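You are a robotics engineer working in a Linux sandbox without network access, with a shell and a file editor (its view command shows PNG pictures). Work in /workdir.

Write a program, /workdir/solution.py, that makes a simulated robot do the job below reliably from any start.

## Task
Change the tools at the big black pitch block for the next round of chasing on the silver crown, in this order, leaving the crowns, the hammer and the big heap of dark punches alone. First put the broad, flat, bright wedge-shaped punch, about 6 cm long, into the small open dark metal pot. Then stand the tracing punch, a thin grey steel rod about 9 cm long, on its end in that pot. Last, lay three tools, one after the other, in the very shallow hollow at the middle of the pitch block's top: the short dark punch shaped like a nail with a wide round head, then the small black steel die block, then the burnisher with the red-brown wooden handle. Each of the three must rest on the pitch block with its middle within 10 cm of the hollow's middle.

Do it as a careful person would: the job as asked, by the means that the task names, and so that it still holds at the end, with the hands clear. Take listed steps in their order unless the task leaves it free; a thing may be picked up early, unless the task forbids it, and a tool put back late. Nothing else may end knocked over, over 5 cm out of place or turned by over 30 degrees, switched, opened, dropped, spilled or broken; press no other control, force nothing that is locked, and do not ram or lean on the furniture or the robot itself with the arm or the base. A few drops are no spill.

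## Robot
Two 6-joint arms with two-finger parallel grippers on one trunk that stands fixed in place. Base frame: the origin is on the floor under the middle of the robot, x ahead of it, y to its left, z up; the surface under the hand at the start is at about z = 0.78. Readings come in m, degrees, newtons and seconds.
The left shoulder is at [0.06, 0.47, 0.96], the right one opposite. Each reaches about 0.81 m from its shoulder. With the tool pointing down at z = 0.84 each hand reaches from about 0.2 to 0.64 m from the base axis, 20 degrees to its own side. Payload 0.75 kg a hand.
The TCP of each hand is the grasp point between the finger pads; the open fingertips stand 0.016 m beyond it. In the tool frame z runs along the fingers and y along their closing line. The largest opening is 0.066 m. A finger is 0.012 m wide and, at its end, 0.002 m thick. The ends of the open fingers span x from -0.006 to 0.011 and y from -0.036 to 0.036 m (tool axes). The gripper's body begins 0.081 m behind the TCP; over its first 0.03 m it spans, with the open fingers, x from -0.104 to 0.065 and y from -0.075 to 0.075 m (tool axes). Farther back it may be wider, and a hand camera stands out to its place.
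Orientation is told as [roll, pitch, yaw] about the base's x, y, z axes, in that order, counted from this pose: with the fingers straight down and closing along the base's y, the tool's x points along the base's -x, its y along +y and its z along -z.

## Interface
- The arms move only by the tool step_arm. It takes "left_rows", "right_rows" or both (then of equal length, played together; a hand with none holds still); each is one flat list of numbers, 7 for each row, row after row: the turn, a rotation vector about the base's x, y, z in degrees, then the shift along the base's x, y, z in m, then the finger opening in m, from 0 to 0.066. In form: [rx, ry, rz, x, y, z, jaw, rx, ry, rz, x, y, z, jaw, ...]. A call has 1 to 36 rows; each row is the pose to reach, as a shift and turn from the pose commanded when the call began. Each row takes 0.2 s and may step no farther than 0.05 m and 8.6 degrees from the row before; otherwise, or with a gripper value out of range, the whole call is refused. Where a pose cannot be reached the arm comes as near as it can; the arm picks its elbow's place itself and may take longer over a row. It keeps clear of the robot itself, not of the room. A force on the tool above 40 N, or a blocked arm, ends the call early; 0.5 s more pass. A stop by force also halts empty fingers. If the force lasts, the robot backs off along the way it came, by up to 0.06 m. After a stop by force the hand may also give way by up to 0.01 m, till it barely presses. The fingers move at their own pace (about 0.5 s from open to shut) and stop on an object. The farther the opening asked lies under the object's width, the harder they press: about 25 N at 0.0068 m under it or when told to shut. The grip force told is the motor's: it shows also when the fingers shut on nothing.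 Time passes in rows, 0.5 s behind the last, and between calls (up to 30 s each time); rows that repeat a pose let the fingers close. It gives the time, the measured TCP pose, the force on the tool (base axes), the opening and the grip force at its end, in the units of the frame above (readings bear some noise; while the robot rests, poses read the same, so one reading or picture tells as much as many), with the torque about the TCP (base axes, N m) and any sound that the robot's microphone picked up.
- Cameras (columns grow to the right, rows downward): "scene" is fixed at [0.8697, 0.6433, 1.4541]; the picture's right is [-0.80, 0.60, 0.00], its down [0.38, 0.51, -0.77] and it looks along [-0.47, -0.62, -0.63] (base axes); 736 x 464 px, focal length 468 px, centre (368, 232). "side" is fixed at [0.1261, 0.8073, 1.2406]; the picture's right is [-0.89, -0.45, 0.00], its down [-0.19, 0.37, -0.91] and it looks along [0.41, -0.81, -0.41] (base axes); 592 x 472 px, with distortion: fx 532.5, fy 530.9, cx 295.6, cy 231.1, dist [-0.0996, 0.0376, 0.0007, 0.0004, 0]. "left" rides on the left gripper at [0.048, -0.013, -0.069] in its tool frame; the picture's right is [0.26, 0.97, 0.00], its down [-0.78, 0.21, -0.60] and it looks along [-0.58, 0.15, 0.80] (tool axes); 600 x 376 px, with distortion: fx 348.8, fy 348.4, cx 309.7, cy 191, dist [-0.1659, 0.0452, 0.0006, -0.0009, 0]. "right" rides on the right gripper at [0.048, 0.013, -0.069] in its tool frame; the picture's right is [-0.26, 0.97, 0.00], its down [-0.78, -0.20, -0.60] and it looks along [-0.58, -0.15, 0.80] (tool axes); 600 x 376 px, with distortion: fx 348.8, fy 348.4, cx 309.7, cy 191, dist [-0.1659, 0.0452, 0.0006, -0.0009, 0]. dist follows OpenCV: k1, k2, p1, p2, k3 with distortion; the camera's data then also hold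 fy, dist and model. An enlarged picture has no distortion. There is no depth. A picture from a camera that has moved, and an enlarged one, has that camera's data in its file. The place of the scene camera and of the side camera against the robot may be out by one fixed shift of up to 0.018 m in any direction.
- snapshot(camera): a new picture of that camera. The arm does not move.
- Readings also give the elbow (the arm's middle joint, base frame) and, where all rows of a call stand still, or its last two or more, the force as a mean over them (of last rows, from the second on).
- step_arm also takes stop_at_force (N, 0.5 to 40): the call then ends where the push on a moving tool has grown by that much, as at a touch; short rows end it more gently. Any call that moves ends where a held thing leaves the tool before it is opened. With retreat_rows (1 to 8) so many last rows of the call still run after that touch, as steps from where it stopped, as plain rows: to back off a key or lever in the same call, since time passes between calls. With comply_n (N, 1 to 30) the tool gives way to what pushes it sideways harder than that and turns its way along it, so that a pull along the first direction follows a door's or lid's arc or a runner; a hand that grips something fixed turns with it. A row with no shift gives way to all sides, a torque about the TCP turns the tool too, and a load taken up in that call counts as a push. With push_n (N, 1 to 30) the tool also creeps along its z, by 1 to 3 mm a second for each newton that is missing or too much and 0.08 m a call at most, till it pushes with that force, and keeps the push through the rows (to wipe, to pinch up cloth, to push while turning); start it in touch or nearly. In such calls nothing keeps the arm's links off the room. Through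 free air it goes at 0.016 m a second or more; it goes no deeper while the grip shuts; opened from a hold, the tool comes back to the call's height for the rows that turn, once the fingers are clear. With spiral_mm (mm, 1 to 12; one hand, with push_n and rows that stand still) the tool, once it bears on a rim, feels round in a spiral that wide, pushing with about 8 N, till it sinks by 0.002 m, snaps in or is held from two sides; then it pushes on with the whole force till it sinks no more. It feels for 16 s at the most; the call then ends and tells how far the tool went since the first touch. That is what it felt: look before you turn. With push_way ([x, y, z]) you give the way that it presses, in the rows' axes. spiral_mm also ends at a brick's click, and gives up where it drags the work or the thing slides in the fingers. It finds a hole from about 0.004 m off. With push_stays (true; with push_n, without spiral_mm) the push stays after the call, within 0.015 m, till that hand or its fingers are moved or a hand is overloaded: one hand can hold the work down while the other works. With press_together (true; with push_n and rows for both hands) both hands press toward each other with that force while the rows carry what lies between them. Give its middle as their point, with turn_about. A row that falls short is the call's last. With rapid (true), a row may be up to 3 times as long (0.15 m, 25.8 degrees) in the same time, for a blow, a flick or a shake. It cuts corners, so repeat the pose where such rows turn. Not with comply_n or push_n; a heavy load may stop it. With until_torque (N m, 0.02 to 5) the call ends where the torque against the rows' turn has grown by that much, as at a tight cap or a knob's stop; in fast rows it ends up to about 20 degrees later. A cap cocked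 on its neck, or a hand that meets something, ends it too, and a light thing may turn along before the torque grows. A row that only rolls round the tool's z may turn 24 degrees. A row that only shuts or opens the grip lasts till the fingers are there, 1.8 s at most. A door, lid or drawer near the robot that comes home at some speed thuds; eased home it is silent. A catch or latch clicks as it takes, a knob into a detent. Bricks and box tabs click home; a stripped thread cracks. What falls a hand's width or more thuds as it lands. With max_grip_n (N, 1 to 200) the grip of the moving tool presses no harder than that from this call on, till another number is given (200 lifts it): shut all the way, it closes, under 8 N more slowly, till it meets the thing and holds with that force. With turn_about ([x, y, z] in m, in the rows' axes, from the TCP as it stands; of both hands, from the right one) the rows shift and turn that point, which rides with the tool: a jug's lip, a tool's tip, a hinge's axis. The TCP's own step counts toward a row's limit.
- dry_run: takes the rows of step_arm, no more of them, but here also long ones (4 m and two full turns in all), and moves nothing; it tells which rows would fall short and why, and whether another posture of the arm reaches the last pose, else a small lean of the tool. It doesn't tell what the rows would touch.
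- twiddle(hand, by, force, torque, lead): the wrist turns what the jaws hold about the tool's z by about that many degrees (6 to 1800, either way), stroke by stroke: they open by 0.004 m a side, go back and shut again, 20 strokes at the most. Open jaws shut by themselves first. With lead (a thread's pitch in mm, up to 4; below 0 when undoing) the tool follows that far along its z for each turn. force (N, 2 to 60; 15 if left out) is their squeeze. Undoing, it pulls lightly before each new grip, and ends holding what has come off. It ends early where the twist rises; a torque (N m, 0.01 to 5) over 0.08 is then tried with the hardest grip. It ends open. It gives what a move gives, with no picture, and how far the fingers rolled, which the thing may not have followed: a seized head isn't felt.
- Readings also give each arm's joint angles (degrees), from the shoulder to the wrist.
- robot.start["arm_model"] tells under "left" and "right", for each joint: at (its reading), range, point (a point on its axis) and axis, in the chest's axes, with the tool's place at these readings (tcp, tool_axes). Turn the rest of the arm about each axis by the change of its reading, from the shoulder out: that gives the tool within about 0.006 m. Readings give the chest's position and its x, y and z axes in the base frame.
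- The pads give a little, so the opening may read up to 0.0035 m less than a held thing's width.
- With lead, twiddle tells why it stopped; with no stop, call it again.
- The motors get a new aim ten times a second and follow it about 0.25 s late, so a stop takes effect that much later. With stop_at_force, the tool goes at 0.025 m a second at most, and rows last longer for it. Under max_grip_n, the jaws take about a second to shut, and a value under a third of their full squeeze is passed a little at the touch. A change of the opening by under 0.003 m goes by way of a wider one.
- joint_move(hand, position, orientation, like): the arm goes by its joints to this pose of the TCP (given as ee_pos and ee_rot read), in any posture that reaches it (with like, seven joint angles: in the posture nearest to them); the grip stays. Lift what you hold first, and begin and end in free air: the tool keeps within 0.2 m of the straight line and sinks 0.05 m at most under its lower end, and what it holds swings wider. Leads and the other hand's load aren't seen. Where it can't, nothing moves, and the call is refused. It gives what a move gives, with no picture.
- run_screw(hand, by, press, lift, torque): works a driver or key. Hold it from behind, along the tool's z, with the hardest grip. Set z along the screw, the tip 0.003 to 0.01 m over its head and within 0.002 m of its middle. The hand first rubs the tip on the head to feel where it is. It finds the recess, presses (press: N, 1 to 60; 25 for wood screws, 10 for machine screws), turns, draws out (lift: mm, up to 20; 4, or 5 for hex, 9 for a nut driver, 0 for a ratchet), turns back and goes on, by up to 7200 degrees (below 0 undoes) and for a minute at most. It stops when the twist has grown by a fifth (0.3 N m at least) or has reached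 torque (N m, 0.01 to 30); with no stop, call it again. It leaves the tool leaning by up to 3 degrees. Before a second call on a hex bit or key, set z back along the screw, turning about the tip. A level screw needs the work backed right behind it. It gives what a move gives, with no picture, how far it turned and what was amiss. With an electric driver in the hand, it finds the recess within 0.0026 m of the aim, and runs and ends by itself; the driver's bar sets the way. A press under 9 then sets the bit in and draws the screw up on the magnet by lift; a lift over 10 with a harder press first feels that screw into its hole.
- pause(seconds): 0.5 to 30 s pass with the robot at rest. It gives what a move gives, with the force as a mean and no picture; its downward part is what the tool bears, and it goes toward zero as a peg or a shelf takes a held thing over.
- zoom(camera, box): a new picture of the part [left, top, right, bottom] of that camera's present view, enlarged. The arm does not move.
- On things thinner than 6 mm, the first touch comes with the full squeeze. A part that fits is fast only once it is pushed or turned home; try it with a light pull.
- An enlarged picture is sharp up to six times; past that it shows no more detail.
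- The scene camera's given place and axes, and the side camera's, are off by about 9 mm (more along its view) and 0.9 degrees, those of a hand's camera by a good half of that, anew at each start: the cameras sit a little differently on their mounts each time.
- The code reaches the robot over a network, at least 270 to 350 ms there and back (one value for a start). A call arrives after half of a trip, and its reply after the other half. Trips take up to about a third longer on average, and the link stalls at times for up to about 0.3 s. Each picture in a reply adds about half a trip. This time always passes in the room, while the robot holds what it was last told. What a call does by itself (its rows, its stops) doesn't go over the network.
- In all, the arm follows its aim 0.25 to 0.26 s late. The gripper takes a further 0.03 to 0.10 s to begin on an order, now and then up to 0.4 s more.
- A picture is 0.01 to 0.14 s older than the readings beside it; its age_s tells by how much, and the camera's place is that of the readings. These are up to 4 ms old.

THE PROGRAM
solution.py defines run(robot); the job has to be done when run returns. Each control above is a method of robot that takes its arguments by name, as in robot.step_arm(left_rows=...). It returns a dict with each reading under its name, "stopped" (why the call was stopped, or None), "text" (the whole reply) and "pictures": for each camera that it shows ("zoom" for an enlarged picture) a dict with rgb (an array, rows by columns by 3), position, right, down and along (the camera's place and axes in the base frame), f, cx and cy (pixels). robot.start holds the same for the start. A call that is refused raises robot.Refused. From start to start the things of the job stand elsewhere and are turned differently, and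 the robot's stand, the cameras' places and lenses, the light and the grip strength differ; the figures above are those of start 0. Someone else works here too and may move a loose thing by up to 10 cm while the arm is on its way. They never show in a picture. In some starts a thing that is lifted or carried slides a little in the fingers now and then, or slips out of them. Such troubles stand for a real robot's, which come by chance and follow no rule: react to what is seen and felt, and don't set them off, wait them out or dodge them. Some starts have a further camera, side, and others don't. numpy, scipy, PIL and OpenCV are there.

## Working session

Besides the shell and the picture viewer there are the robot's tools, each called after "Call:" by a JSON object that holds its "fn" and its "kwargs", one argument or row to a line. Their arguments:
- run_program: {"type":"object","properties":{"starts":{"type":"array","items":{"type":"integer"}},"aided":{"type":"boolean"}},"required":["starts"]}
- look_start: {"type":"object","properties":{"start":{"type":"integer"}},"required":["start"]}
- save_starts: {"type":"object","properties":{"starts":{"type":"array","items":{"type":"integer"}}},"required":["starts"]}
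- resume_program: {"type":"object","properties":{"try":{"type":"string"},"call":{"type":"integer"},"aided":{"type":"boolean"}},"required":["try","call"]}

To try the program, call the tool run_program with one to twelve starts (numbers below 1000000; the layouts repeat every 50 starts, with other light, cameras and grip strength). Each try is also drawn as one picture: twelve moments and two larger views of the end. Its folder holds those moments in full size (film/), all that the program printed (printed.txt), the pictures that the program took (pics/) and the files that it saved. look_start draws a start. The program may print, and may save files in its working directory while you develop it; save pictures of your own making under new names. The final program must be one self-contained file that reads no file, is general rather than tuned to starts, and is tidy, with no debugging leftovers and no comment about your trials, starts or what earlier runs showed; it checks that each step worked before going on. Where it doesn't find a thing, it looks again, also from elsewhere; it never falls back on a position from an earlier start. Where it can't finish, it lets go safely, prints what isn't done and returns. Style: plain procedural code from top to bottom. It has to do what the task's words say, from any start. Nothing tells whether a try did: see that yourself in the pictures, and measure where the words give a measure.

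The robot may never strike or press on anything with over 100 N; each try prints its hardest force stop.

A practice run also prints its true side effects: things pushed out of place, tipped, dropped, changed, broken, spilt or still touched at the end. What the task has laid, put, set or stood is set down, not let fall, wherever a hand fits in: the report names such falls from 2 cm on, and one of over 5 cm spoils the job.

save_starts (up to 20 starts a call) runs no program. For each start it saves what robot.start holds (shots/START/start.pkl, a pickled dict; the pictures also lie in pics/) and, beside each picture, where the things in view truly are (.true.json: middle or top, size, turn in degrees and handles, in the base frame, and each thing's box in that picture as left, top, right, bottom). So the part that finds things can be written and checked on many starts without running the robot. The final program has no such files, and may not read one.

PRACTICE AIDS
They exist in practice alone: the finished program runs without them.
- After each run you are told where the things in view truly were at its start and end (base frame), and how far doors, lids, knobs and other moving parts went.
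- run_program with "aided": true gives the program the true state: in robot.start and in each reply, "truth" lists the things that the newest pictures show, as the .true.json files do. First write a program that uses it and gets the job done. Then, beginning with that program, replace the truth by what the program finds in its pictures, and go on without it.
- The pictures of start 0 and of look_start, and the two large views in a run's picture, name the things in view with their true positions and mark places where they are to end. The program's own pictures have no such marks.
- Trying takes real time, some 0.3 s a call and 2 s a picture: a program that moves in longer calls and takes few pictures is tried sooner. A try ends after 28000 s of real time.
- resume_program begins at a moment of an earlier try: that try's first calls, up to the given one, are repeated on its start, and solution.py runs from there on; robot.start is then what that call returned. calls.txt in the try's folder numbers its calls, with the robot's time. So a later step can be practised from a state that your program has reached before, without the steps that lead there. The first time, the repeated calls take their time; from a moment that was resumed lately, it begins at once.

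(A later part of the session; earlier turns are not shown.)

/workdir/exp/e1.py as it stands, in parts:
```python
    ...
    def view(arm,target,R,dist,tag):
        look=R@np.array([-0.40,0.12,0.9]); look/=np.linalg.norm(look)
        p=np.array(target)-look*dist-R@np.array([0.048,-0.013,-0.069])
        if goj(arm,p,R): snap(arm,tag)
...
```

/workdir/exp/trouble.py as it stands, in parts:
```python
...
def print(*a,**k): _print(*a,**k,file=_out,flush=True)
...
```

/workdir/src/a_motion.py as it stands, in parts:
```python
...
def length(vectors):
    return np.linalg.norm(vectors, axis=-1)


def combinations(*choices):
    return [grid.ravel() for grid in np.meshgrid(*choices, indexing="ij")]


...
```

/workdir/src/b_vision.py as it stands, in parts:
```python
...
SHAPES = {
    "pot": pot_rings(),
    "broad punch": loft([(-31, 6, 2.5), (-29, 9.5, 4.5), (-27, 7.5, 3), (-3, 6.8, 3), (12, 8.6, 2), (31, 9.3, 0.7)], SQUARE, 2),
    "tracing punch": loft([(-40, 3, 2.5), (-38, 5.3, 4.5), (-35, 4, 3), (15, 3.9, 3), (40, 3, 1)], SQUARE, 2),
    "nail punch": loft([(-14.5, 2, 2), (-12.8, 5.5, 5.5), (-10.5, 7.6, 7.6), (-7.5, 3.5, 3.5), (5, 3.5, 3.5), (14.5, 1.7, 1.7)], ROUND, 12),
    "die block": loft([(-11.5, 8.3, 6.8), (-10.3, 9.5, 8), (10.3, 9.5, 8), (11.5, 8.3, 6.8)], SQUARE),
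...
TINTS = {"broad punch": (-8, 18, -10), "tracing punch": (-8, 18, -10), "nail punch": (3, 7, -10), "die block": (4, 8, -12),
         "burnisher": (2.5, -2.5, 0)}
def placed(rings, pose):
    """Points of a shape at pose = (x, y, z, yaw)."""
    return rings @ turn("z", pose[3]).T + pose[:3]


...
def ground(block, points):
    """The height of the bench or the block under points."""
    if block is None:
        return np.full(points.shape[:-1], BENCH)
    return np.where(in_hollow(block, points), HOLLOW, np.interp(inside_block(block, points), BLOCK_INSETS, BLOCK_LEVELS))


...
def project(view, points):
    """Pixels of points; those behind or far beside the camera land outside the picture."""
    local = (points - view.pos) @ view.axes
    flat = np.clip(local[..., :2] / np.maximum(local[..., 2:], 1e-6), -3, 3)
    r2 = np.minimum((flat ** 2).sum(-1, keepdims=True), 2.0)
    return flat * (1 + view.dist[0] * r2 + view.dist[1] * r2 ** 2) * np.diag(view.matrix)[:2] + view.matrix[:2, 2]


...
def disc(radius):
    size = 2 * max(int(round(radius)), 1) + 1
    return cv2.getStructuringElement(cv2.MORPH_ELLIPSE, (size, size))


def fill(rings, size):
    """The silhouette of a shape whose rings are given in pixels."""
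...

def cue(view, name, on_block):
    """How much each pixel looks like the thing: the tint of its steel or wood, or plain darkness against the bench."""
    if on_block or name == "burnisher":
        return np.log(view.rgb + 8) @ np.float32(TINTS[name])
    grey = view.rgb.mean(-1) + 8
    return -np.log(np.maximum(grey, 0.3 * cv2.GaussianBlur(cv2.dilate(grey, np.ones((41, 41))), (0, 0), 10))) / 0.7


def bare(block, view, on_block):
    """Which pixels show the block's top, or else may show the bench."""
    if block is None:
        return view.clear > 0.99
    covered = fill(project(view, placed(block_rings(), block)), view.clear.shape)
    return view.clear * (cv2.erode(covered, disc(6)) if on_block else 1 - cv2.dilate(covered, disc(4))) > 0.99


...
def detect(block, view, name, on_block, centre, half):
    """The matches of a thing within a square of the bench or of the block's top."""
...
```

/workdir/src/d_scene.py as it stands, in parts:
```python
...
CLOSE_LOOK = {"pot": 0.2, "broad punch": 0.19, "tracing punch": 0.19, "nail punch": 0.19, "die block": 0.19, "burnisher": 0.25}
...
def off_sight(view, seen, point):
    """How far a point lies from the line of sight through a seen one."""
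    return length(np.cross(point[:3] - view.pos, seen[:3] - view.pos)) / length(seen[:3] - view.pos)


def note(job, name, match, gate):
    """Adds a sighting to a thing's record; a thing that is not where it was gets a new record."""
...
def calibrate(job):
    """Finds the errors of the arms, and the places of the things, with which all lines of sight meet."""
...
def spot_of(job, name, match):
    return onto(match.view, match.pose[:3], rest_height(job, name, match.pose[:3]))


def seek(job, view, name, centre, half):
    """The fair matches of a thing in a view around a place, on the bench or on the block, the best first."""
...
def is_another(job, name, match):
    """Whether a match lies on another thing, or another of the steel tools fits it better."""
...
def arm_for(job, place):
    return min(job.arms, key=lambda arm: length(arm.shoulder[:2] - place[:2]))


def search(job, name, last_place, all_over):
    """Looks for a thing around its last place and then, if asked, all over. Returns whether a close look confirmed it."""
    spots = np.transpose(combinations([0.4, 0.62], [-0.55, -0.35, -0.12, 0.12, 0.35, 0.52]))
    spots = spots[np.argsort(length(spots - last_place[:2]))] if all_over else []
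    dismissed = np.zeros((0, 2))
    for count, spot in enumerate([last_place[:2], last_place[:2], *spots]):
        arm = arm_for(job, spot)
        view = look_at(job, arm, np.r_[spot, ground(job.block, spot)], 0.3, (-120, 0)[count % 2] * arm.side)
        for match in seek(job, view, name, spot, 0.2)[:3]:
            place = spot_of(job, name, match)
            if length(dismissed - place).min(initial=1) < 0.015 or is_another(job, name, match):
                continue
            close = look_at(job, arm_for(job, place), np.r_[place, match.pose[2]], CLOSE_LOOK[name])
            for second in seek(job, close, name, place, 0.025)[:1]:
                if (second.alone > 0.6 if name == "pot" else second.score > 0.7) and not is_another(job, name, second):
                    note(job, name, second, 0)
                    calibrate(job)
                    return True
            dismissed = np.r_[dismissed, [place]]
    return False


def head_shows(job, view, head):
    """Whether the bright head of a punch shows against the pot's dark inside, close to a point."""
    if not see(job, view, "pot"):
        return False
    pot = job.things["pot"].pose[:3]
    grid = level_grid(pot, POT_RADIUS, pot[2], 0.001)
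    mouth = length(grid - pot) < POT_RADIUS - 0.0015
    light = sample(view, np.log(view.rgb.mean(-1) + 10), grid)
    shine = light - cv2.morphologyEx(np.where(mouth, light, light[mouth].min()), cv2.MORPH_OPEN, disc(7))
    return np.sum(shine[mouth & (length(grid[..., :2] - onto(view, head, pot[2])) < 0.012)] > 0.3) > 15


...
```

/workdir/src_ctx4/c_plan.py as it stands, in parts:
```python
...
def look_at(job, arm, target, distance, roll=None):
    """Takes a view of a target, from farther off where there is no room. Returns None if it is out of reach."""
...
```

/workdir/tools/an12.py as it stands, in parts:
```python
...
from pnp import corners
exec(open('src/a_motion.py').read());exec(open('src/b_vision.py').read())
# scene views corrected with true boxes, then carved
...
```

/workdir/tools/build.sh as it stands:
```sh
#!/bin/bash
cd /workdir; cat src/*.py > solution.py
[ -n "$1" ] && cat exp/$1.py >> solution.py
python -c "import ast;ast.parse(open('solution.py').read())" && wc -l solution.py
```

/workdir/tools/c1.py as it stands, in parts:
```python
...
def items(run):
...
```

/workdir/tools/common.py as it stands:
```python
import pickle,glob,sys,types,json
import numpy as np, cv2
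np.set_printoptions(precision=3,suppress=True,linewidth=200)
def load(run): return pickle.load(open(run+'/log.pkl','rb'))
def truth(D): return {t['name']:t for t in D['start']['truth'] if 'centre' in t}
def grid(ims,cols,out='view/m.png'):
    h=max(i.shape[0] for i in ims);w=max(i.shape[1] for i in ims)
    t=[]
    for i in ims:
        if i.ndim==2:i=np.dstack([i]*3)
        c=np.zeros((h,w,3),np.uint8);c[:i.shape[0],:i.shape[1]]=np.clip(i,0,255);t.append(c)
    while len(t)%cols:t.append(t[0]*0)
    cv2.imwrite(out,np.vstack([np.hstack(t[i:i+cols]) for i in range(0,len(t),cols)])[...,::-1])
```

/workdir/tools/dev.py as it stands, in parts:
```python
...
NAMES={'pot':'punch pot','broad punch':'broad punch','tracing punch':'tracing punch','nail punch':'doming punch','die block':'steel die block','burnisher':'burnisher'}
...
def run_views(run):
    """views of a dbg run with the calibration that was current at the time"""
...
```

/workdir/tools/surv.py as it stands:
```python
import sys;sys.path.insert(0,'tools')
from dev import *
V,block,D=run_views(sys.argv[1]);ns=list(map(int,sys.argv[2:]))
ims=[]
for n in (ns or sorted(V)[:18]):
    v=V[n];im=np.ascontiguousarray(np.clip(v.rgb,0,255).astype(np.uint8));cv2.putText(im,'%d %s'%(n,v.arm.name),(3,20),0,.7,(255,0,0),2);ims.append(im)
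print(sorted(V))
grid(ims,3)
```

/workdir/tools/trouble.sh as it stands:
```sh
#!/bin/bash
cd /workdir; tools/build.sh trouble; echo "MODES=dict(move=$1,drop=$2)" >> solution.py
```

```bash
cd /workdir && cat > /tmp/s1.py <<'E'
import sys;sys.path.insert(0,'tools')
from dev import *
V,block,D=run_views('028_start211')
block=np.array([.5538,.0218,0,-.4])
job=SimpleNamespace(block=block,things={},potted={})
for n in (47,49,51,53,55):
    v=V[n]
    print(n,v.arm.name,np.round(v.pos,3),np.round(v.axes[:,2],2))
    ms=detect(block,v,'broad punch',True,(.479,.08),.025)
    print('  ',[(np.round(m.pose,3).tolist(),round(m.score,2),round(m.seen,2),round(m.alone,2)) for m in ms])
    m=ms[0]
    print('  another',is_another(job,'broad punch',m))
    for o in ('tracing punch','nail punch','die block'):
        print('    ',o,[(np.round(r.pose,3).tolist(),round(r.score,2)) for r in seek(job,v,o,spot_of(job,'broad punch',m),.015)])
E
python /tmp/s1.py; python tools/surv.py 028_start211 44 47 49 51 53 55 2>&1 | tail -1
```

```text
47 left [0.528 0.089 1.139] [-0.14 -0.09 -0.99]
   [([0.479, 0.08, 0.855, 270.654], np.float64(0.79), np.float64(1.0), 0.8)]
  another False
     tracing punch []
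     nail punch []
     die block [([0.478, 0.06, 0.846, 91.527], np.float64(0.71))]
49 left [0.498 0.072 1.04 ] [-0.11  0.21 -0.97]
   [([0.479, 0.08, 0.853, 270.696], np.float64(0.66), np.float64(1.0), 0.68), ([0.491, 0.129, 0.849, -1.442], np.float64(0.5), np.float64(1.0), 0.34)]
  another False
     tracing punch []
     nail punch [([0.483, 0.096, 0.851, 275.527], np.float64(0.63))]
     die block [([0.479, 0.06, 0.845, 90.921], np.float64(0.64))]
51 left [0.389 0.134 1.102] [ 0.47 -0.43 -0.77]
   [([0.48, 0.078, 0.85, 270.095], np.float64(0.86), np.float64(1.0), 0.83)]
  another False
     tracing punch []
     nail punch []
     die block []
53 left [0.434 0.151 1.148] [-0.15  0.04 -0.99]
   [([0.48, 0.079, 0.848, 269.685], np.float64(0.9), np.float64(1.0), 0.88)]
  another False
     tracing punch []
     nail punch []
     die block [([0.48, 0.062, 0.847, 93.917], np.float64(0.74))]
55 left [0.472 0.204 1.096] [ 0.6  -0.3  -0.74]
   [([0.502, 0.048, 0.861, 79.894], np.float64(0.38), np.float64(1.0), 0.21), ([0.513, 0.085, 0.847, 73.94], np.float64(0.37), np.float64(1.0), 0.24)]
  another False
     tracing punch []
     nail punch [([0.484, 0.064, 0.851, 80.222], np.float64(0.83))]
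     die block []
[5, 7, 9, 11, 14, 16, 18, 20, 22, 25, 27, 29, 31, 34, 36, 38, 40, 42, 44, 47, 49, 51, 53, 55, 58, 60, 63, 65, 68, 70, 73, 75, 78, 80]
```

View /workdir/view/m.png

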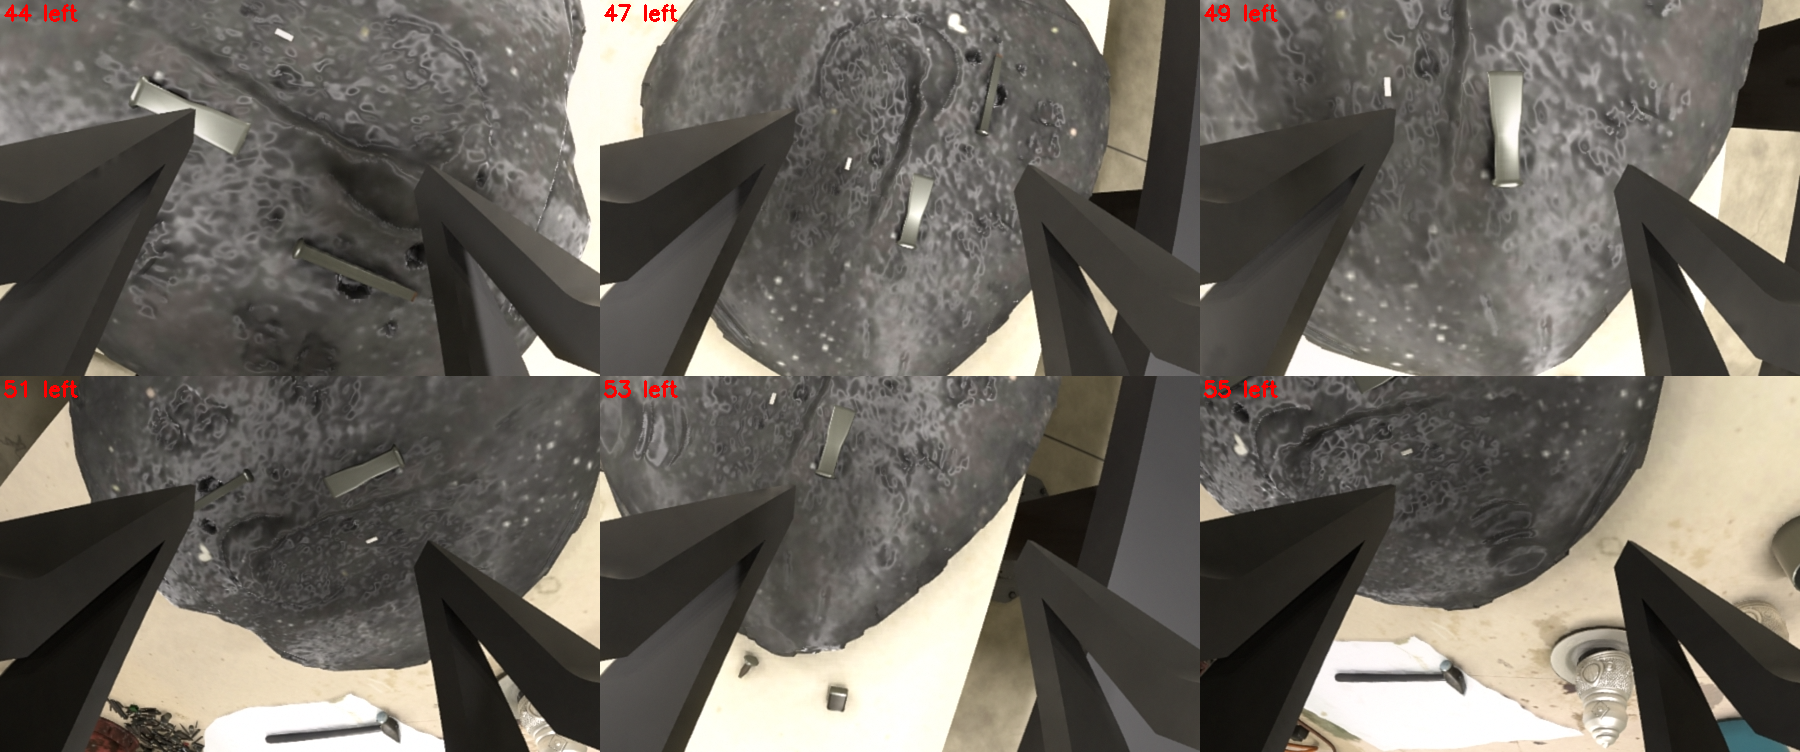

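```bash
cd /workdir && ls runs | tr '\n' ' '; cat tools/t7.py; cat tools/common.py | head -40
```

```text
002_start0 003_start0 003_start3 003_start4 004_start0 004_start1 004_start12 004_start2 004_start7 004_start9 005_start19 006_start0 006_start1 006_start2 006_start7 007_start7 008_start7 009_start0 010_start13 010_start16 010_start18 010_start3 010_start4 010_start5 010_start52 010_start9 011_start0 012_start0 012_start1 013_start2 013_start3 013_start4 013_start5 013_start6 013_start7 013_start8 013_start9 014_start2 014_start9 015_start2 015_start9 016_start0 016_start2 016_start9 017_start2 017_start7 017_start9 018_start60 018_start61 018_start62 018_start63 018_start64 018_start65 018_start66 018_start67 018_start68 018_start69 020_start100 021_start101 021_start102 021_start103 021_start104 021_start105 021_start106 021_start107 021_start108 021_start109 021_start110 022_start102 023_start100 023_start101 023_start103 023_start109 023_start110 024_start152 025_start157 025_start161 025_start162 025_start163 025_start164 025_start165 025_start166 025_start167 025_start168 025_start169 026_start166 027_start200 027_start203 027_start204 027_start205 027_start208 027_start216 028_start211 exec(open('tools/dev.py').read())
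# all wide matches of the bench things in the survey views, with truth
for run in sys.argv[1:]:
    V,block,D=run_views(run);ns=sorted(V)[:18];T=truth(D)
    last=[l for l in D['log'] if l['kind']=='snap'][18]['arms']
    for n in ns:
        v=V[n];a=last[v.arm.name];v.arm.errors,v.arm.camera_pos=a['errors'],a['camera_pos'];correct_view(v)
    bench=[V[n] for n in ns[:6]+ns[9:15]]
    for name in ('nail punch','die block'):
        out=[]
        for v in bench:
            for m in detect(None,v,name,False,(0.55,v.arm.shoulder[1]*.85),.27):
                if is_fair(name,m,True):
                    p=onto(v,m.pose[:3],.787);who=min(NAMES,key=lambda k:length(p-T[NAMES[k]]['centre'][:2]));d=length(p-T[NAMES[who]]['centre'][:2])
                    out.append('%s:%.2f/%.2f'%(who[:4] if d<(.09 if who=='burnisher' else .03) else '?',m.score,m.alone))
        print(run[-3:],name[:4],' '.join(sorted(out)))
import pickle,glob,sys,types,json
import numpy as np, cv2
np.set_printoptions(precision=3,suppress=True,linewidth=200)
def load(run): return pickle.load(open(run+'/log.pkl','rb'))
def truth(D): return {t['name']:t for t in D['start']['truth'] if 'centre' in t}
def grid(ims,cols,out='view/m.png'):
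    h=max(i.shape[0] for i in ims);w=max(i.shape[1] for i in ims)
    t=[]
    for i in ims:
        if i.ndim==2:i=np.dstack([i]*3)
        c=np.zeros((h,w,3),np.uint8);c[:i.shape[0],:i.shape[1]]=np.clip(i,0,255);t.append(c)
    while len(t)%cols:t.append(t[0]*0)
    cv2.imwrite(out,np.vstack([np.hstack(t[i:i+cols]) for i in range(0,len(t),cols)])[...,::-1])
```

```bash
cd /workdir && cat > tools/glint.py <<'E'
import sys;sys.path.insert(0,'tools')
from dev import *
import os
runs=[r for r in sorted(os.listdir('runs')) if r[:3] in('018','021','023','027','028','013')]
out=[]
for run in runs:
    try: V,block,D=run_views(run)
    except Exception as e: print(run,'skip',e);continue
    if block is None: continue
    T=truth(D)
    for n,v in V.items():
        if n<42 or v.arm.held: continue
        for name in('broad punch','tracing punch'):
            t=v.truth.get(NAMES[name])
            if not t or length(np.subtract(t['centre'],T[NAMES[name]]['centre']))>.004 if NAMES[name] in T else True: continue
            c=np.array(t['centre']);px=project(v,c)
            if length(c-v.pos)>.33 or not(40<px[0]<560 and 40<px[1]<340): continue
            out.append((run,n,name,v,block,np.r_[c,t['yaw']]))
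print(len(out))
for o in out: o[3].arm.robot=None
pickle.dump([(r,n,name,dict(rgb=v.rgb.astype(np.uint8),pos=v.pos,axes=v.axes,dist=v.dist,matrix=v.matrix,clear=v.clear.astype(np.uint8)),b,p) for r,n,name,v,b,p in out],open('/tmp/glint.pkl','wb'))
E
time python tools/glint.py
cat > tools/glint2.py <<'E'
import sys;sys.path.insert(0,'tools')
from dev import *
G=pickle.load(open('/tmp/glint.pkl','rb'))
base=cue
res={}
for key,(k,lv) in dict(base=(0,1),a=(1,.6),b=(2,.6),c=(2,.7),d=(1,.5)).items():
    def cue(view,name,on_block,k=k,lv=lv):
        return base(view,name,on_block)+np.float32(k)*np.maximum(view.rgb.mean(-1)/255-lv,0)
    R=[]
    for r,n,name,d,b,p in G:
        v=SimpleNamespace(**d);v.rgb=v.rgb.astype(np.float32);v.clear=v.clear.astype(np.float32)
        ms=[m for m in detect(b,v,name,True,p,.025) if off_sight(v,m.pose,p)<.012 and m.seen>.7]
        R.append(max([m.score for m in ms],default=0))
    res[key]=np.array(R)
    for name in('broad punch','tracing punch'):
        s=np.sort([x for x,g in zip(R,G) if g[2]==name and x>0]);print(key,name,len(s),s[:10],np.median(s))
E
time python tools/glint2.py
```

```text
248
base broad punch 93 [0.658 0.791 0.799 0.82  0.821 0.824 0.831 0.835 0.836 0.836] 0.8865233659744263
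base tracing punch 128 [0.743 0.747 0.765 0.775 0.78  0.783 0.789 0.79  0.791 0.793] 0.8413334786891937
a broad punch 93 [0.658 0.791 0.799 0.82  0.821 0.824 0.831 0.835 0.836 0.836] 0.8865233659744263
a tracing punch 128 [0.743 0.747 0.765 0.775 0.78  0.783 0.789 0.79  0.791 0.793] 0.8413334786891937
b broad punch 93 [0.658 0.791 0.799 0.82  0.821 0.824 0.831 0.835 0.836 0.836] 0.8865233659744263
b tracing punch 128 [0.743 0.747 0.765 0.775 0.78  0.783 0.789 0.79  0.791 0.793] 0.8413334786891937
c broad punch 93 [0.658 0.791 0.799 0.82  0.821 0.824 0.831 0.835 0.836 0.836] 0.8865233659744263
c tracing punch 128 [0.743 0.747 0.765 0.775 0.78  0.783 0.789 0.79  0.791 0.793] 0.8413334786891937
d broad punch 93 [0.658 0.791 0.799 0.82  0.821 0.824 0.831 0.835 0.836 0.836] 0.8865233659744263
d tracing punch 128 [0.743 0.747 0.765 0.775 0.78  0.783 0.789 0.79  0.791 0.793] 0.8413334786891937
real	0m14.577s
user	0m9.748s
sys	0m2.911s

real	5m4.250s
user	4m58.180s
sys	0m5.492s
```

```bash
cd /workdir && cat > tools/glint2.py <<'E'
import sys;sys.path.insert(0,'tools')
import dev
from dev import *
G=pickle.load(open('/tmp/glint.pkl','rb'))
base=cue
def mk(d):
    v=SimpleNamespace(**d);v.rgb=v.rgb.astype(np.float32);v.clear=v.clear.astype(np.float32);return v
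# brightness on the thing and of the pitch around it
rows=[]
for i,(r,n,name,d,b,p) in enumerate(G):
    v=mk(d);m=fill(project(v,placed(SHAPES[name],p)),v.clear.shape)>.5
    ring=(cv2.dilate(m.astype(np.uint8),disc(30))>0)&(cv2.dilate(m.astype(np.uint8),disc(12))==0)&(v.clear>0)
    g=v.rgb.mean(-1)
    if (m&(v.clear>0)).sum()>50: rows.append((np.percentile(g[m&(v.clear>0)],80),np.percentile(g[ring],95),i))
rows.sort(reverse=True)
print([(int(a),int(b),G[i][2][:1]) for a,b,i in rows[:30]]);print(np.percentile([b for a,b,i in rows],[50,90,99,100]))
sel=[i for a,b,i in rows[:14]]+[i for a,b,i in sorted(rows,key=lambda r:-r[1])[:10]]
for key,(k,lv) in dict(base=(0,1),a=(1,.6),b=(2,.6),c=(2,.7),d=(1,.5)).items():
    dev.cue=lambda view,name,on_block,k=k,lv=lv: base(view,name,on_block)+np.float32(k)*np.maximum(view.rgb.mean(-1)/255-lv,0)
    R=[]
    for i in sel:
        r,n,name,d,b,p=G[i];v=mk(d)
        ms=[m for m in detect(b,v,name,True,p,.025) if off_sight(v,m.pose,p)<.012 and m.seen>.7]
        R.append(max([m.score for m in ms],default=0))
    print(key,np.round(R,2))
E
time python tools/glint2.py
```

```text
[(216, 160, 'b'), (206, 143, 'b'), (195, 184, 't'), (192, 172, 't'), (183, 174, 't'), (182, 241, 't'), (182, 179, 't'), (178, 170, 't'), (178, 125, 'b'), (178, 181, 't'), (176, 151, 't'), (172, 157, 't'), (170, 155, 't'), (170, 152, 't'), (169, 151, 't'), (166, 171, 'b'), (165, 227, 't'), (165, 149, 't'), (164, 155, 't'), (164, 140, 't'), (163, 212, 't'), (163, 168, 't'), (163, 164, 'b'), (163, 156, 't'), (161, 239, 't'), (161, 153, 't'), (161, 164, 'b'), (160, 219, 't'), (159, 156, 't'), (159, 149, 't')]
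[162.667 247.5   254.55  255.   ]
base [0.66 0.79 0.81 0.84 0.82 0.89 0.87 0.79 0.8  0.78 0.82 0.83 0.81 0.81 0.84 0.86 0.85 0.84 0.74 0.82 0.85 0.84 0.86 0.79]
a [0.8  0.86 0.85 0.87 0.84 0.89 0.88 0.82 0.85 0.81 0.84 0.85 0.83 0.83 0.86 0.87 0.86 0.85 0.76 0.84 0.86 0.86 0.86 0.8 ]
b [0.86 0.87 0.88 0.89 0.86 0.89 0.89 0.84 0.87 0.83 0.86 0.87 0.84 0.84 0.86 0.87 0.87 0.86 0.82 0.85 0.86 0.86 0.87 0.81]
c [0.82 0.86 0.85 0.86 0.83 0.89 0.88 0.81 0.84 0.8  0.83 0.84 0.82 0.82 0.86 0.87 0.86 0.85 0.8  0.84 0.86 0.86 0.86 0.8 ]
d [0.83 0.88 0.87 0.89 0.87 0.89 0.89 0.84 0.87 0.83 0.86 0.87 0.85 0.85 0.85 0.87 0.87 0.86 0.82 0.84 0.86 0.86 0.87 0.81]
real	0m44.865s
user	0m41.097s
sys	0m1.267s
```

```bash
cd /workdir && cat > tools/glint3.py <<'E'
import sys;sys.path.insert(0,'tools')
import dev
from dev import *
import os
base=cue
runs=[r for r in sorted(os.listdir('runs')) if r[:3] in('018','021')]
R={}
for run in runs:
    V,block,D=run_views(run)
    if block is None: continue
    for name in('nail punch','die block'):
        k=0
        for n,v in V.items():
            t=v.truth.get(NAMES[name])
            if not t or v.arm.held or t['centre'][2]<.84: continue
            c=np.array(t['centre']);px=project(v,c)
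            if length(c-v.pos)>.25 or not(40<px[0]<560 and 40<px[1]<340): continue
            k+=1
            if k>1: break
            row=[]
            for kk in(0,2):
                dev.cue=lambda view,name,on_block: base(view,name,on_block)+np.float32(kk)*np.maximum(view.rgb.mean(-1)/255-.6,0)
                row.append(max([m.score for m in detect(block,v,name,True,c,.025) if off_sight(v,m.pose,c)<.012],default=0))
            R.setdefault(name,[]).append(row)
for k,r in R.items(): print(k);print(np.round(np.array(r).T,2))
E
time python tools/glint3.py
```

```text
nail punch
[[0.86 0.86 0.89 0.89 0.87 0.91 0.86 0.89 0.89 0.91 0.85 0.86 0.85 0.87 0.84 0.87 0.89 0.86 0.89 0.89]
 [0.87 0.87 0.89 0.89 0.88 0.91 0.88 0.89 0.89 0.91 0.86 0.86 0.86 0.87 0.84 0.9  0.9  0.87 0.91 0.9 ]]
die block
[[0.72 0.85 0.85 0.9  0.86 0.84 0.9  0.88 0.87 0.87 0.86 0.84 0.84 0.87 0.88 0.85 0.87 0.89]
 [0.77 0.85 0.85 0.9  0.86 0.84 0.9  0.89 0.88 0.89 0.87 0.85 0.85 0.87 0.89 0.86 0.87 0.89]]
real	0m29.567s
user	0m25.993s
sys	0m1.354s
```

```bash
cd /workdir && python - <<'E'
import re
p='src/b_vision.py';s=open(p).read()
old=s[s.index('def cue('):s.index('def bare(')]
new='''def cue(view, name, on_block):
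    """How much each pixel looks like the thing: the tint of its wood, the tint or glint of its steel, or darkness against the bench."""
    grey = view.rgb.mean(-1) + 8
    if on_block or name == "burnisher":
        return np.log(view.rgb + 8) @ np.float32(TINTS[name]) + (name != "burnisher") * np.maximum(grey - 160, 0) / 128
    return -np.log(np.maximum(grey, 0.3 * cv2.GaussianBlur(cv2.dilate(grey, np.ones((41, 41))), (0, 0), 10))) / 0.7


'''
s=s.replace(old,new);open(p,'w').write(s)
p='src/d_scene.py';s=open(p).read()
old=s[s.index('def search('):s.index('def head_shows(')]
new='''def search(job, name, last_place, all_over):
    """Looks for a thing around its last place and then, if asked, all over. Returns whether a close look confirmed it."""
    spots = np.transpose(combinations([0.4, 0.62], [-0.55, -0.35, -0.12, 0.12, 0.35, 0.52]))
    spots = spots[np.argsort(length(spots - last_place[:2]))] if all_over else []
    doubted = np.zeros((0, 2))
    for count, spot in enumerate([last_place[:2], last_place[:2], *spots]):
        arm = arm_for(job, spot)
        view = look_at(job, arm, np.r_[spot, ground(job.block, spot)], 0.3, (-120, 0)[count % 2] * arm.side)
        for match in seek(job, view, name, spot, 0.2)[:3]:
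            place = spot_of(job, name, match)
            doubts = np.sum(length(doubted - place) < 0.015)
            if doubts > 1 or is_another(job, name, match):
                continue
            close = look_at(job, arm_for(job, place), np.r_[place, match.pose[2]], CLOSE_LOOK[name] + 0.03 * doubts, (None, 60)[doubts])
            for second in seek(job, close, name, place, 0.025)[:1]:
                if (second.alone > 0.6 if name == "pot" else second.score > 0.7) and not is_another(job, name, second):
                    note(job, name, second, 0)
                    calibrate(job)
                    return True
            doubted = np.r_[doubted, [place]]
    return False


'''
s=s.replace(old,new);open(p,'w').write(s)
E
python - <<'E'
import sys;sys.path.insert(0,'/workdir/tools');import os;os.chdir('/workdir')
from dev import *
V,block,D=run_views('028_start211');print(cue(V[49],'broad punch',True).dtype, cue(V[49],'burnisher',True).dtype)
E
tools/trouble.sh 0 None
```

```text
float32 float32
1282 solution.py
```

Call:
{"fn": "run_program", "kwargs": {
  "starts": [211],
  "aided": true
}}

```text
start 211: the program ran to its end; ended at 522 s after 255 calls; force stops 0; side effects: none; picture: runs/029_start211/film.png
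truly, at the start (base frame, m): broad punch middle [0.48, 0.08, 0.854], turned -90.0 degrees; punch pot middle [0.75, 0.406, 0.807], turned 85.0 degrees; tracing punch middle [0.44, -0.04, 0.854], turned -90.0 degrees; punch pot top [0.75, 0.406, 0.784], turned 85.0 degrees; doming punch middle [0.519, 0.316, 0.785], turned 68.0 degrees; pitch block hollow top [0.555, 0.022, 0.842], turned 90.0 degrees; steel die block middle [0.416, 0.325, 0.788], turned -87.0 degrees; burnisher middle [0.495, -0.398, 0.788], turned 177.0 degrees; pitch block middle [0.518, 0.023, 0.819], turned 90.0 degrees; silver offcut middle [0.544, 0.055, 0.843], turned 90.0 degrees
truly, at the end (base frame, m): broad punch middle [0.767, 0.41, 0.814], turned -169.0 degrees; punch pot middle [0.75, 0.406, 0.807], turned 85.0 degrees; tracing punch middle [0.727, 0.397, 0.823], turned 21.0 degrees; punch pot top [0.75, 0.406, 0.784], turned 85.0 degrees; doming punch middle [0.547, 0.01, 0.847], turned 135.0 degrees; pitch block hollow top [0.555, 0.022, 0.842], turned 90.0 degrees; steel die block middle [0.57, 0.09, 0.85], turned -45.0 degrees; burnisher middle [0.547, -0.042, 0.863], turned 15.0 degrees; scale tare button middle [0.594, 0.535, 0.799], slid to -0.0 (shut 0.0, open 0.002); scale middle [0.68, 0.59, 0.789], turned -90.0 degrees
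truly, parts that move: scale tare button slides from 0 (shut) to 2 (open) mm: -0 at the start, -0 to -0 on the way, -0 at the end; far left upper drawer slides from 0 (shut) to 340 (open) mm: 0 at the start, 0 to 0 on the way, 0 at the end; middle left upper drawer slides from 0 (shut) to 340 (open) mm: 0 at the start, 0 to 0 on the way, 0 at the end
```

```bash
cd /workdir && tail -n +9 runs/029_start211/trace.txt | cut -c1-210
```

```text
   SIM moved broad punch [-25.1 -50.6   0. ]
# 42 t   87 plan_pick -> obj broad punch left cost 1.2 tilt 30 head -104 y.z 0.00 x.z -0.50 (cpu 0.1)
# 44 t  121 see -> True broad punch [477.2  78.7 854.2 -89.3] sc 0.86 | true [480.  80. 854.] y-90 t2 #44 (cpu 2.0)
# 44 t  121 plan_pick -> obj broad punch left cost 1.2 tilt 30 head -89 y.z 0.00 x.z -0.50 (cpu 0.1)
# 46 t  128  lies_still -> True broad punch [477.2  78.7 854.2 -89.3] sc 0.86 | true [480.  80. 854.] y-90 t2 #46 (cpu 0.3)
# 58 t  143  feel_down -> True aim [476.9 103.9 868.3] miss [ 0.8 -0.6 -0.7] tilt 30 head -89 y.z 0.00 x.z -0.50 (cpu 0.0)
   INHAND broad punch #60 [-13.3   0.9  24.4] believed [-14.4   0.   24.1] w 15.2 
# 60 t  147 grasp -> True broad punch w 15.2 held [477.1  78.2 890.8] y-90 t1 | true [478.  79. 890.] y-91 t2 #60 (cpu 0.4)
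   SIM moved pot [-26.  -29.7   0. ]
   INHAND broad punch #61 [-15.4  -2.1  28.8] believed [-14.4   0.   24.1] w 15.2 SLID
# 61 t  155  carry -> True aim [633.8 432.1 950.3] miss [ 2.8  0.3 -2.4] w 15.2 held [643.6 428.6 920.9] y148 t78 | true [647. 429. 917.] y143 t79 #61 (cpu 0.0)
# 62 t  155  see -> True pot [747.6 406.3 835.   69.5] sc 0.72 | true [750. 406. 807.] y85 t0 #62 (cpu 0.7)
# 64 t  167  carry -> True aim [645.5 391.  949.7] miss [ 0.5 -1.9 -3.8] w 15.2 held [653.9 390.4 919. ] y-169 t78 | true [657. 391. 915.] y-174 t79 #64 (cpu 0.0)
# 65 t  167  see -> True pot [747.6 407.3 835.2  49.5] sc 0.72 0.71 | true [750. 406. 807.] y85 t0 #65 (cpu 0.9)
# 66 t  172  carry -> True aim [743.  406.5 909.6] miss [-0.4  0.4 -2.9] w 15.2 held [750.2 408.1 879.7] y-169 t77 | true [754. 408. 876.] y-173 t79 #66 (cpu 0.0)
   INHAND broad punch #67 [-14.3   1.3  28.5] believed [-14.4   0.   24.1] w 15.2 SLID
# 75 t  183  feel_down -> True aim [752.8 408.2 841.6] miss [0.3 1.3 2.8] tilt 47 head 10 y.z -0.00 x.z 0.74 held [761.2 410.8 817.5] y-170 t78 | true [765. 410. 815.] y-174 t79 #75 (cpu 0.0)
   INHAND broad punch #77 [-10.7   2.7  30.5] believed [-14.4   0.   24.1] w 26.2 SLID
# 78 t  188  let_go -> None  (cpu 0.0)
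# 80 t  190   see -> True pot [747.6 407.1 835.2  46. ] sc 0.72 0.71 0.68 | true [750. 406. 807.] y85 t0 #80 (cpu 0.6)
# 80 t  190  head_shows -> True  (cpu 0.6)
# 80 t  190 put_in_pot -> True  (cpu 2.4)
   SIM moved tracing punch [48.8 68.6  0. ]
# 80 t  190 plan_pick -> obj tracing punch left cost 2.5 tilt 48 head -80 y.z 0.00 x.z -0.74 (cpu 0.1)
# 82 t  194 see -> False tracing punch [488.8  28.  851.4 -79.9] sc  | true [440. -40. 854.] y-90 t2 #82 (cpu 0.2)
# 88 t  215 search -> True tracing punch [439.3 -40.6 854.2 -89.9] sc 0.84 | true [440. -40. 854.] y-90 t2 #88 (cpu 3.5)
# 88 t  215 plan_pick -> obj tracing punch left cost 2.3 tilt 48 head -90 y.z 0.00 x.z -0.74 (cpu 0.3)
# 91 t  224 see -> True tracing punch [438.6 -40.  853.3 -89.7] sc 0.84 0.86 | true [440. -40. 854.] y-90 t2 #91 (cpu 0.7)
# 91 t  224 plan_pick -> obj tracing punch left cost 2.3 tilt 48 head -90 y.z 0.00 x.z -0.74 (cpu 0.3)
# 93 t  230  lies_still -> True tracing punch [438.6 -40.  853.3 -89.7] sc 0.84 0.86 | true [440. -40. 854.] y-90 t2 #93 (cpu 0.5)
#103 t  244  feel_down -> True aim [438.5  -7.6 866. ] miss [-0.3 -0.7 -0.1] tilt 48 head -90 y.z 0.00 x.z -0.74 (cpu 0.0)
   INHAND tracing punch #105 [-12.9   0.5  32.1] believed [-11.8   0.   32.1] w 7.9 
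#105 t  248 grasp -> True tracing punch w 7.9 held [438.5 -38.2 890.2] y-90 t0 | true [439. -39. 891.] y-91 t4 #105 (cpu 0.6)
   SIM moved pot [-50.9 -70.2   0. ]
   INHAND tracing punch #106 [-12.3  -1.4  38.3] believed [-11.8   0.   32.1] w 7.9 SLID
#106 t  255  carry -> True aim [615.6 401.1 949.7] miss [ 0.2  1.1 -1.7] w 7.9 held [628.7 393.4 917.5] y-11 t84 | true [633. 392. 913.] y-19 t97 #106 (cpu 0.0)
#107 t  255  see -> False pot [696.7 337.1 835.2  21.2] sc  | true [750. 406. 807.] y85 t0 #107 (cpu 0.1)
#111 t  261  search -> True pot [746.9 408.3 834.9  16.5] sc 0.80 | true [750. 406. 807.] y85 t0 #111 (cpu 1.6)
#113 t  273  carry -> True aim [648.  375.1 948.5] miss [ 0.1 -0.7  0.1] w 7.6 held [663.  379.6 918.3] y15 t84 | true [668. 380. 913.] y9 t98 #113 (cpu 0.0)
#114 t  273  see -> True pot [747.2 407.4 835.2  64.3] sc 0.80 0.66 | true [750. 406. 807.] y85 t0 #114 (cpu 0.7)
   INHAND tracing punch #115 [-11.9   2.8  38.9] believed [-11.8   0.   32.1] w 7.6 SLID
#115 t  276  carry -> True aim [717.4 396.6 922. ] miss [-2.7 -0.  -3. ] w 7.6 held [729.4 401.9 888.6] y20 t85 | true [735. 401. 884.] y12 t97 #115 (cpu 0.0)
#124 t  287  feel_down -> True aim [708.  393.1 854. ] miss [-0.1  0.3  3.7] tilt 48 head 20 y.z -0.00 x.z 0.74 held [722.9 398.8 827.5] y20 t84 | true [728. 398. 824.] y13 t98 #124 (cpu 0.0)
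#127 t  292  let_go -> None  (cpu 0.0)
#129 t  293   see -> True pot [746.8 407.2 835.   50.3] sc 0.80 0.66 0.65 | true [750. 406. 807.] y85 t0 #129 (cpu 0.5)
#129 t  293  head_shows -> True  (cpu 0.5)
#129 t  293 put_in_pot -> True  (cpu 3.0)
   SIM moved nail punch [66.2 11.1  0. ]
#129 t  293 plan_pick -> obj nail punch left cost 0.4 tilt 30 head -100 y.z 0.00 x.z -0.50 (cpu 0.3)
#131 t  297 see -> False nail punch [582.4 329.  784.9  80.2] sc  | true [519. 316. 785.] y68 t12 #131 (cpu 0.1)
#140 t  321 search -> True nail punch [516.2 316.7 785.3  69.4] sc 0.79 | true [519. 316. 785.] y68 t12 #140 (cpu 3.3)
#140 t  321 plan_pick -> obj nail punch left cost 0.4 tilt 30 head -111 y.z 0.00 x.z -0.50 (cpu 0.4)
#142 t  325 see -> True nail punch [516.  316.3 785.3  69.3] sc 0.79 0.79 | true [519. 316. 785.] y68 t12 #142 (cpu 0.8)
#142 t  325 plan_pick -> obj nail punch left cost 0.4 tilt 30 head -111 y.z 0.00 x.z -0.50 (cpu 0.3)
#144 t  330  lies_still -> True nail punch [516.  316.3 785.3  69.3] sc 0.79 0.79 | true [519. 316. 785.] y68 t12 #144 (cpu 0.2)
#154 t  342  feel_down -> True aim [517.9 321.2 797.6] miss [0.8 0.1 0.7] tilt 30 head -111 y.z 0.00 x.z -0.50 (cpu 0.0)
   INHAND nail punch #156 [ 3.   1.7 13. ] believed [ 1.6  0.  14.2] w 6.9 
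#156 t  346 grasp -> True nail punch w 6.9 held [514.8 315.9 819.7] y69 t0 | true [517. 317. 820.] y69 t12 #156 (cpu 0.3)
#157 t  350  carry -> True aim [538.7  15.4 911.3] miss [-1.  -0.7 -2. ] w 6.9 held [541.6  10.8 896.2] y135 t-0 | true [543.  12. 898.] y134 t11 #157 (cpu 0.0)
#174 t  370  feel_down -> True aim [538.7  15.4 861.3] miss [ 3.7 -2.2 -3. ] tilt 30 head -45 y.z 0.00 x.z -0.50 held [546.6   9.1 845.3] y135 t1 | true [547.  10. 847.] y135 t12 #174 (cpu 0.1)
#176 t  374  let_go -> None  (cpu 0.0)
#178 t  378  see -> True nail punch [544.3  10.7 848.8 135. ] sc 0.89 | true [547.  10. 847.] y135 t12 #178 (cpu 0.5)
#178 t  378 lay_in_hollow -> True  (cpu 0.6)
   SIM moved die block [-36.1  62.    0. ]
#178 t  378 plan_pick -> obj die block left cost 0.5 tilt 24 head -155 y.z 0.00 x.z -0.41 (cpu 0.8)
#180 t  383 see -> False die block [379.6 387.3 787.5  24.7] sc  | true [416. 325. 788.] y-87 t0 #180 (cpu 0.0)
#184 t  391 search -> True die block [412.6 325.7 788.    3.1] sc 0.78 | true [416. 325. 788.] y-87 t0 #184 (cpu 1.5)
#184 t  391 plan_pick -> obj die block left cost 0.8 tilt 24 head -87 y.z 0.00 x.z -0.41 (cpu 0.9)
#186 t  395 see -> True die block [412.8 325.6 787.9   2.7] sc 0.78 0.79 | true [416. 325. 788.] y-87 t0 #186 (cpu 0.5)
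#186 t  395 plan_pick -> obj die block left cost 0.8 tilt 24 head -87 y.z 0.00 x.z -0.41 (cpu 0.7)
#188 t  404  lies_still -> True die block [413.6 325.5 788.3  93.8] sc 0.78 0.79 0.92 | true [416. 325. 788.] y-87 t0 #188 (cpu 0.8)
#198 t  417  feel_down -> True aim [413.5 327.  797.9] miss [3.  0.3 0.1] tilt 24 head -87 y.z 0.00 x.z -0.41 (cpu 0.0)
   INHAND die block #200 [ 2.4  1.  10.9] believed [ 2.4 -0.   9.6] w 18.4 
#200 t  421 grasp -> True die block w 18.4 held [416.  325.5 825.1] y93 t-0 | true [417. 325. 824.] y-87 t0 #200 (cpu 0.9)
#201 t  425  carry -> True aim [562.8  92.3 910.7] miss [-3.6  2.6 -4.3] w 18.4 held [560.3  93.8 896.7] y135 t-1 | true [563.  93. 897.] y-45 t1 #201 (cpu 0.0)
#216 t  443  feel_down -> True aim [562.8  92.3 860.7] miss [ 3.8 -0.4 -0.7] tilt 24 head -45 y.z -0.00 x.z -0.41 held [568.   90.7 850.3] y136 t1 | true [570.  90. 851.] y-45 t1 #216 (cpu 0.1)
#218 t  448  let_go -> None  (cpu 0.0)
#220 t  452  see -> True die block [567.9  90.3 850.4 137. ] sc 0.88 | true [570.  90. 850.] y-45 t5 #220 (cpu 0.6)
#220 t  452 lay_in_hollow -> True  (cpu 0.7)
   SIM moved burnisher [-15.1  42.4   0. ]
#220 t  452 plan_pick -> obj burnisher right cost 0.3 tilt 24 head 156 y.z 0.00 x.z -0.41 (cpu 0.2)
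#223 t  459 see -> True burnisher [ 493.6 -396.   787.5  177.1] sc 0.92 | true [ 495. -398.  788.] y177 t3 #223 (cpu 0.8)
#223 t  459 plan_pick -> obj burnisher right cost 0.4 tilt 24 head 177 y.z -0.00 x.z 0.41 (cpu 0.1)
#225 t  462  lies_still -> True burnisher [ 493.  -396.6  787.5  176.8] sc 0.92 0.90 | true [ 495. -398.  788.] y177 t3 #225 (cpu 0.7)
#234 t  474  feel_down -> True aim [ 519.3 -398.   795.7] miss [-0.7  0.1 -0.6] tilt 24 head 177 y.z -0.00 x.z 0.41 (cpu 0.0)
   INHAND burnisher #236 [19.  -1.4 15.4] believed [20.4 -0.  17.3] w 17.3 
#236 t  478 grasp -> True burnisher w 17.3 held [ 491.  -398.5  822.8] y177 t-1 | true [ 493. -400.  824.] y178 t3 #236 (cpu 0.8)
#237 t  486  carry -> True aim [527.1 -45.4 908.6] miss [-0.7  0.2 -2.2] w 17.3 held [551.2 -38.7 898.9] y15 t-0 | true [548. -40. 900.] y15 t3 #237 (cpu 0.0)
#245 t  496  feel_down -> True aim [527.1 -45.4 858.6] miss [-2.5 -2.1 14.6] tilt 24 head 15 y.z -0.00 x.z 0.41 held [549.4 -40.9 865.7] y15 t-0 | true [547. -42. 867.] y15 t2 #245 (cpu 0.0)
#247 t  500  let_go -> None  (cpu 0.0)
#249 t  502  see -> True burnisher [550.6 -40.  851.9  14.7] sc 0.91 | true [547. -42. 863.] y15 t8 #249 (cpu 0.5)
#249 t  502 lay_in_hollow -> True  (cpu 0.6)
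#252 t  513 see -> True nail punch [544.3  10.2 849.1 136. ] sc 0.89 0.90 | true [547.  10. 847.] y135 t12 #252 (cpu 0.5)
#254 t  516 see -> True die block [567.4  90.5 851.4 136.5] sc 0.88 0.76 | true [570.  90. 850.] y-45 t5 #254 (cpu 0.6)
All tools are changed.
FINAL pot | true [750. 406. 807.] y85 t0 #255 ; broad | true [767. 410. 814.] y-169 t70 #255 ; traci | true [727. 397. 823.] y21 t100 #255 ; nail  | true [547.  10. 847.] y135 t12 #255 ; die b | true [570.  90.
END clock 521.4 calls 255 cpu 82
```

```bash
cd /workdir && tools/trouble.sh 2 None
```

```text
1282 solution.py
```

Call:
{"fn": "run_program", "kwargs": {
  "starts": [212],
  "aided": true
}}

```text
start 212: the program ran to its end; ended at 649 s after 360 calls; force stops 1, the hardest at 40 N; side effects: none; picture: runs/030_start212/film.png
truly, at the start (base frame, m): broad punch middle [0.43, 0.08, 0.854], turned -90.0 degrees; punch pot middle [0.69, 0.382, 0.807], turned -146.0 degrees; tracing punch middle [0.39, -0.04, 0.854], turned -90.0 degrees; punch pot top [0.69, 0.382, 0.784], turned -146.0 degrees; doming punch middle [0.437, 0.321, 0.785], turned -44.0 degrees; pitch block hollow top [0.505, 0.022, 0.842], turned 90.0 degrees; steel die block middle [0.366, 0.429, 0.788], turned 43.0 degrees; burnisher middle [0.447, -0.335, 0.788], turned -112.0 degrees; pitch block middle [0.468, 0.023, 0.819], turned 90.0 degrees; silver offcut middle [0.494, 0.055, 0.843], turned 90.0 degrees; scale tare button middle [0.544, 0.535, 0.799], slid to -0.0 (shut 0.0, open 0.002)
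truly, at the end (base frame, m): broad punch middle [0.634, 0.416, 0.783], turned 109.0 degrees; punch pot middle [0.69, 0.383, 0.807], turned -145.0 degrees; tracing punch middle [0.68, 0.404, 0.823], turned -51.0 degrees; punch pot top [0.69, 0.383, 0.784], turned -145.0 degrees; doming punch middle [0.503, 0.012, 0.847], turned -47.0 degrees; pitch block hollow top [0.505, 0.022, 0.842], turned 90.0 degrees; steel die block middle [0.512, 0.09, 0.85], turned -121.0 degrees; burnisher middle [0.508, -0.037, 0.861], turned -165.0 degrees; scale tare button middle [0.544, 0.535, 0.799], slid to -0.0 (shut 0.0, open 0.002); scale middle [0.63, 0.59, 0.789], turned -90.0 degrees
truly, parts that move: scale tare button slides from 0 (shut) to 2 (open) mm: -0 at the start, -0 to -0 on the way, -0 at the end
```

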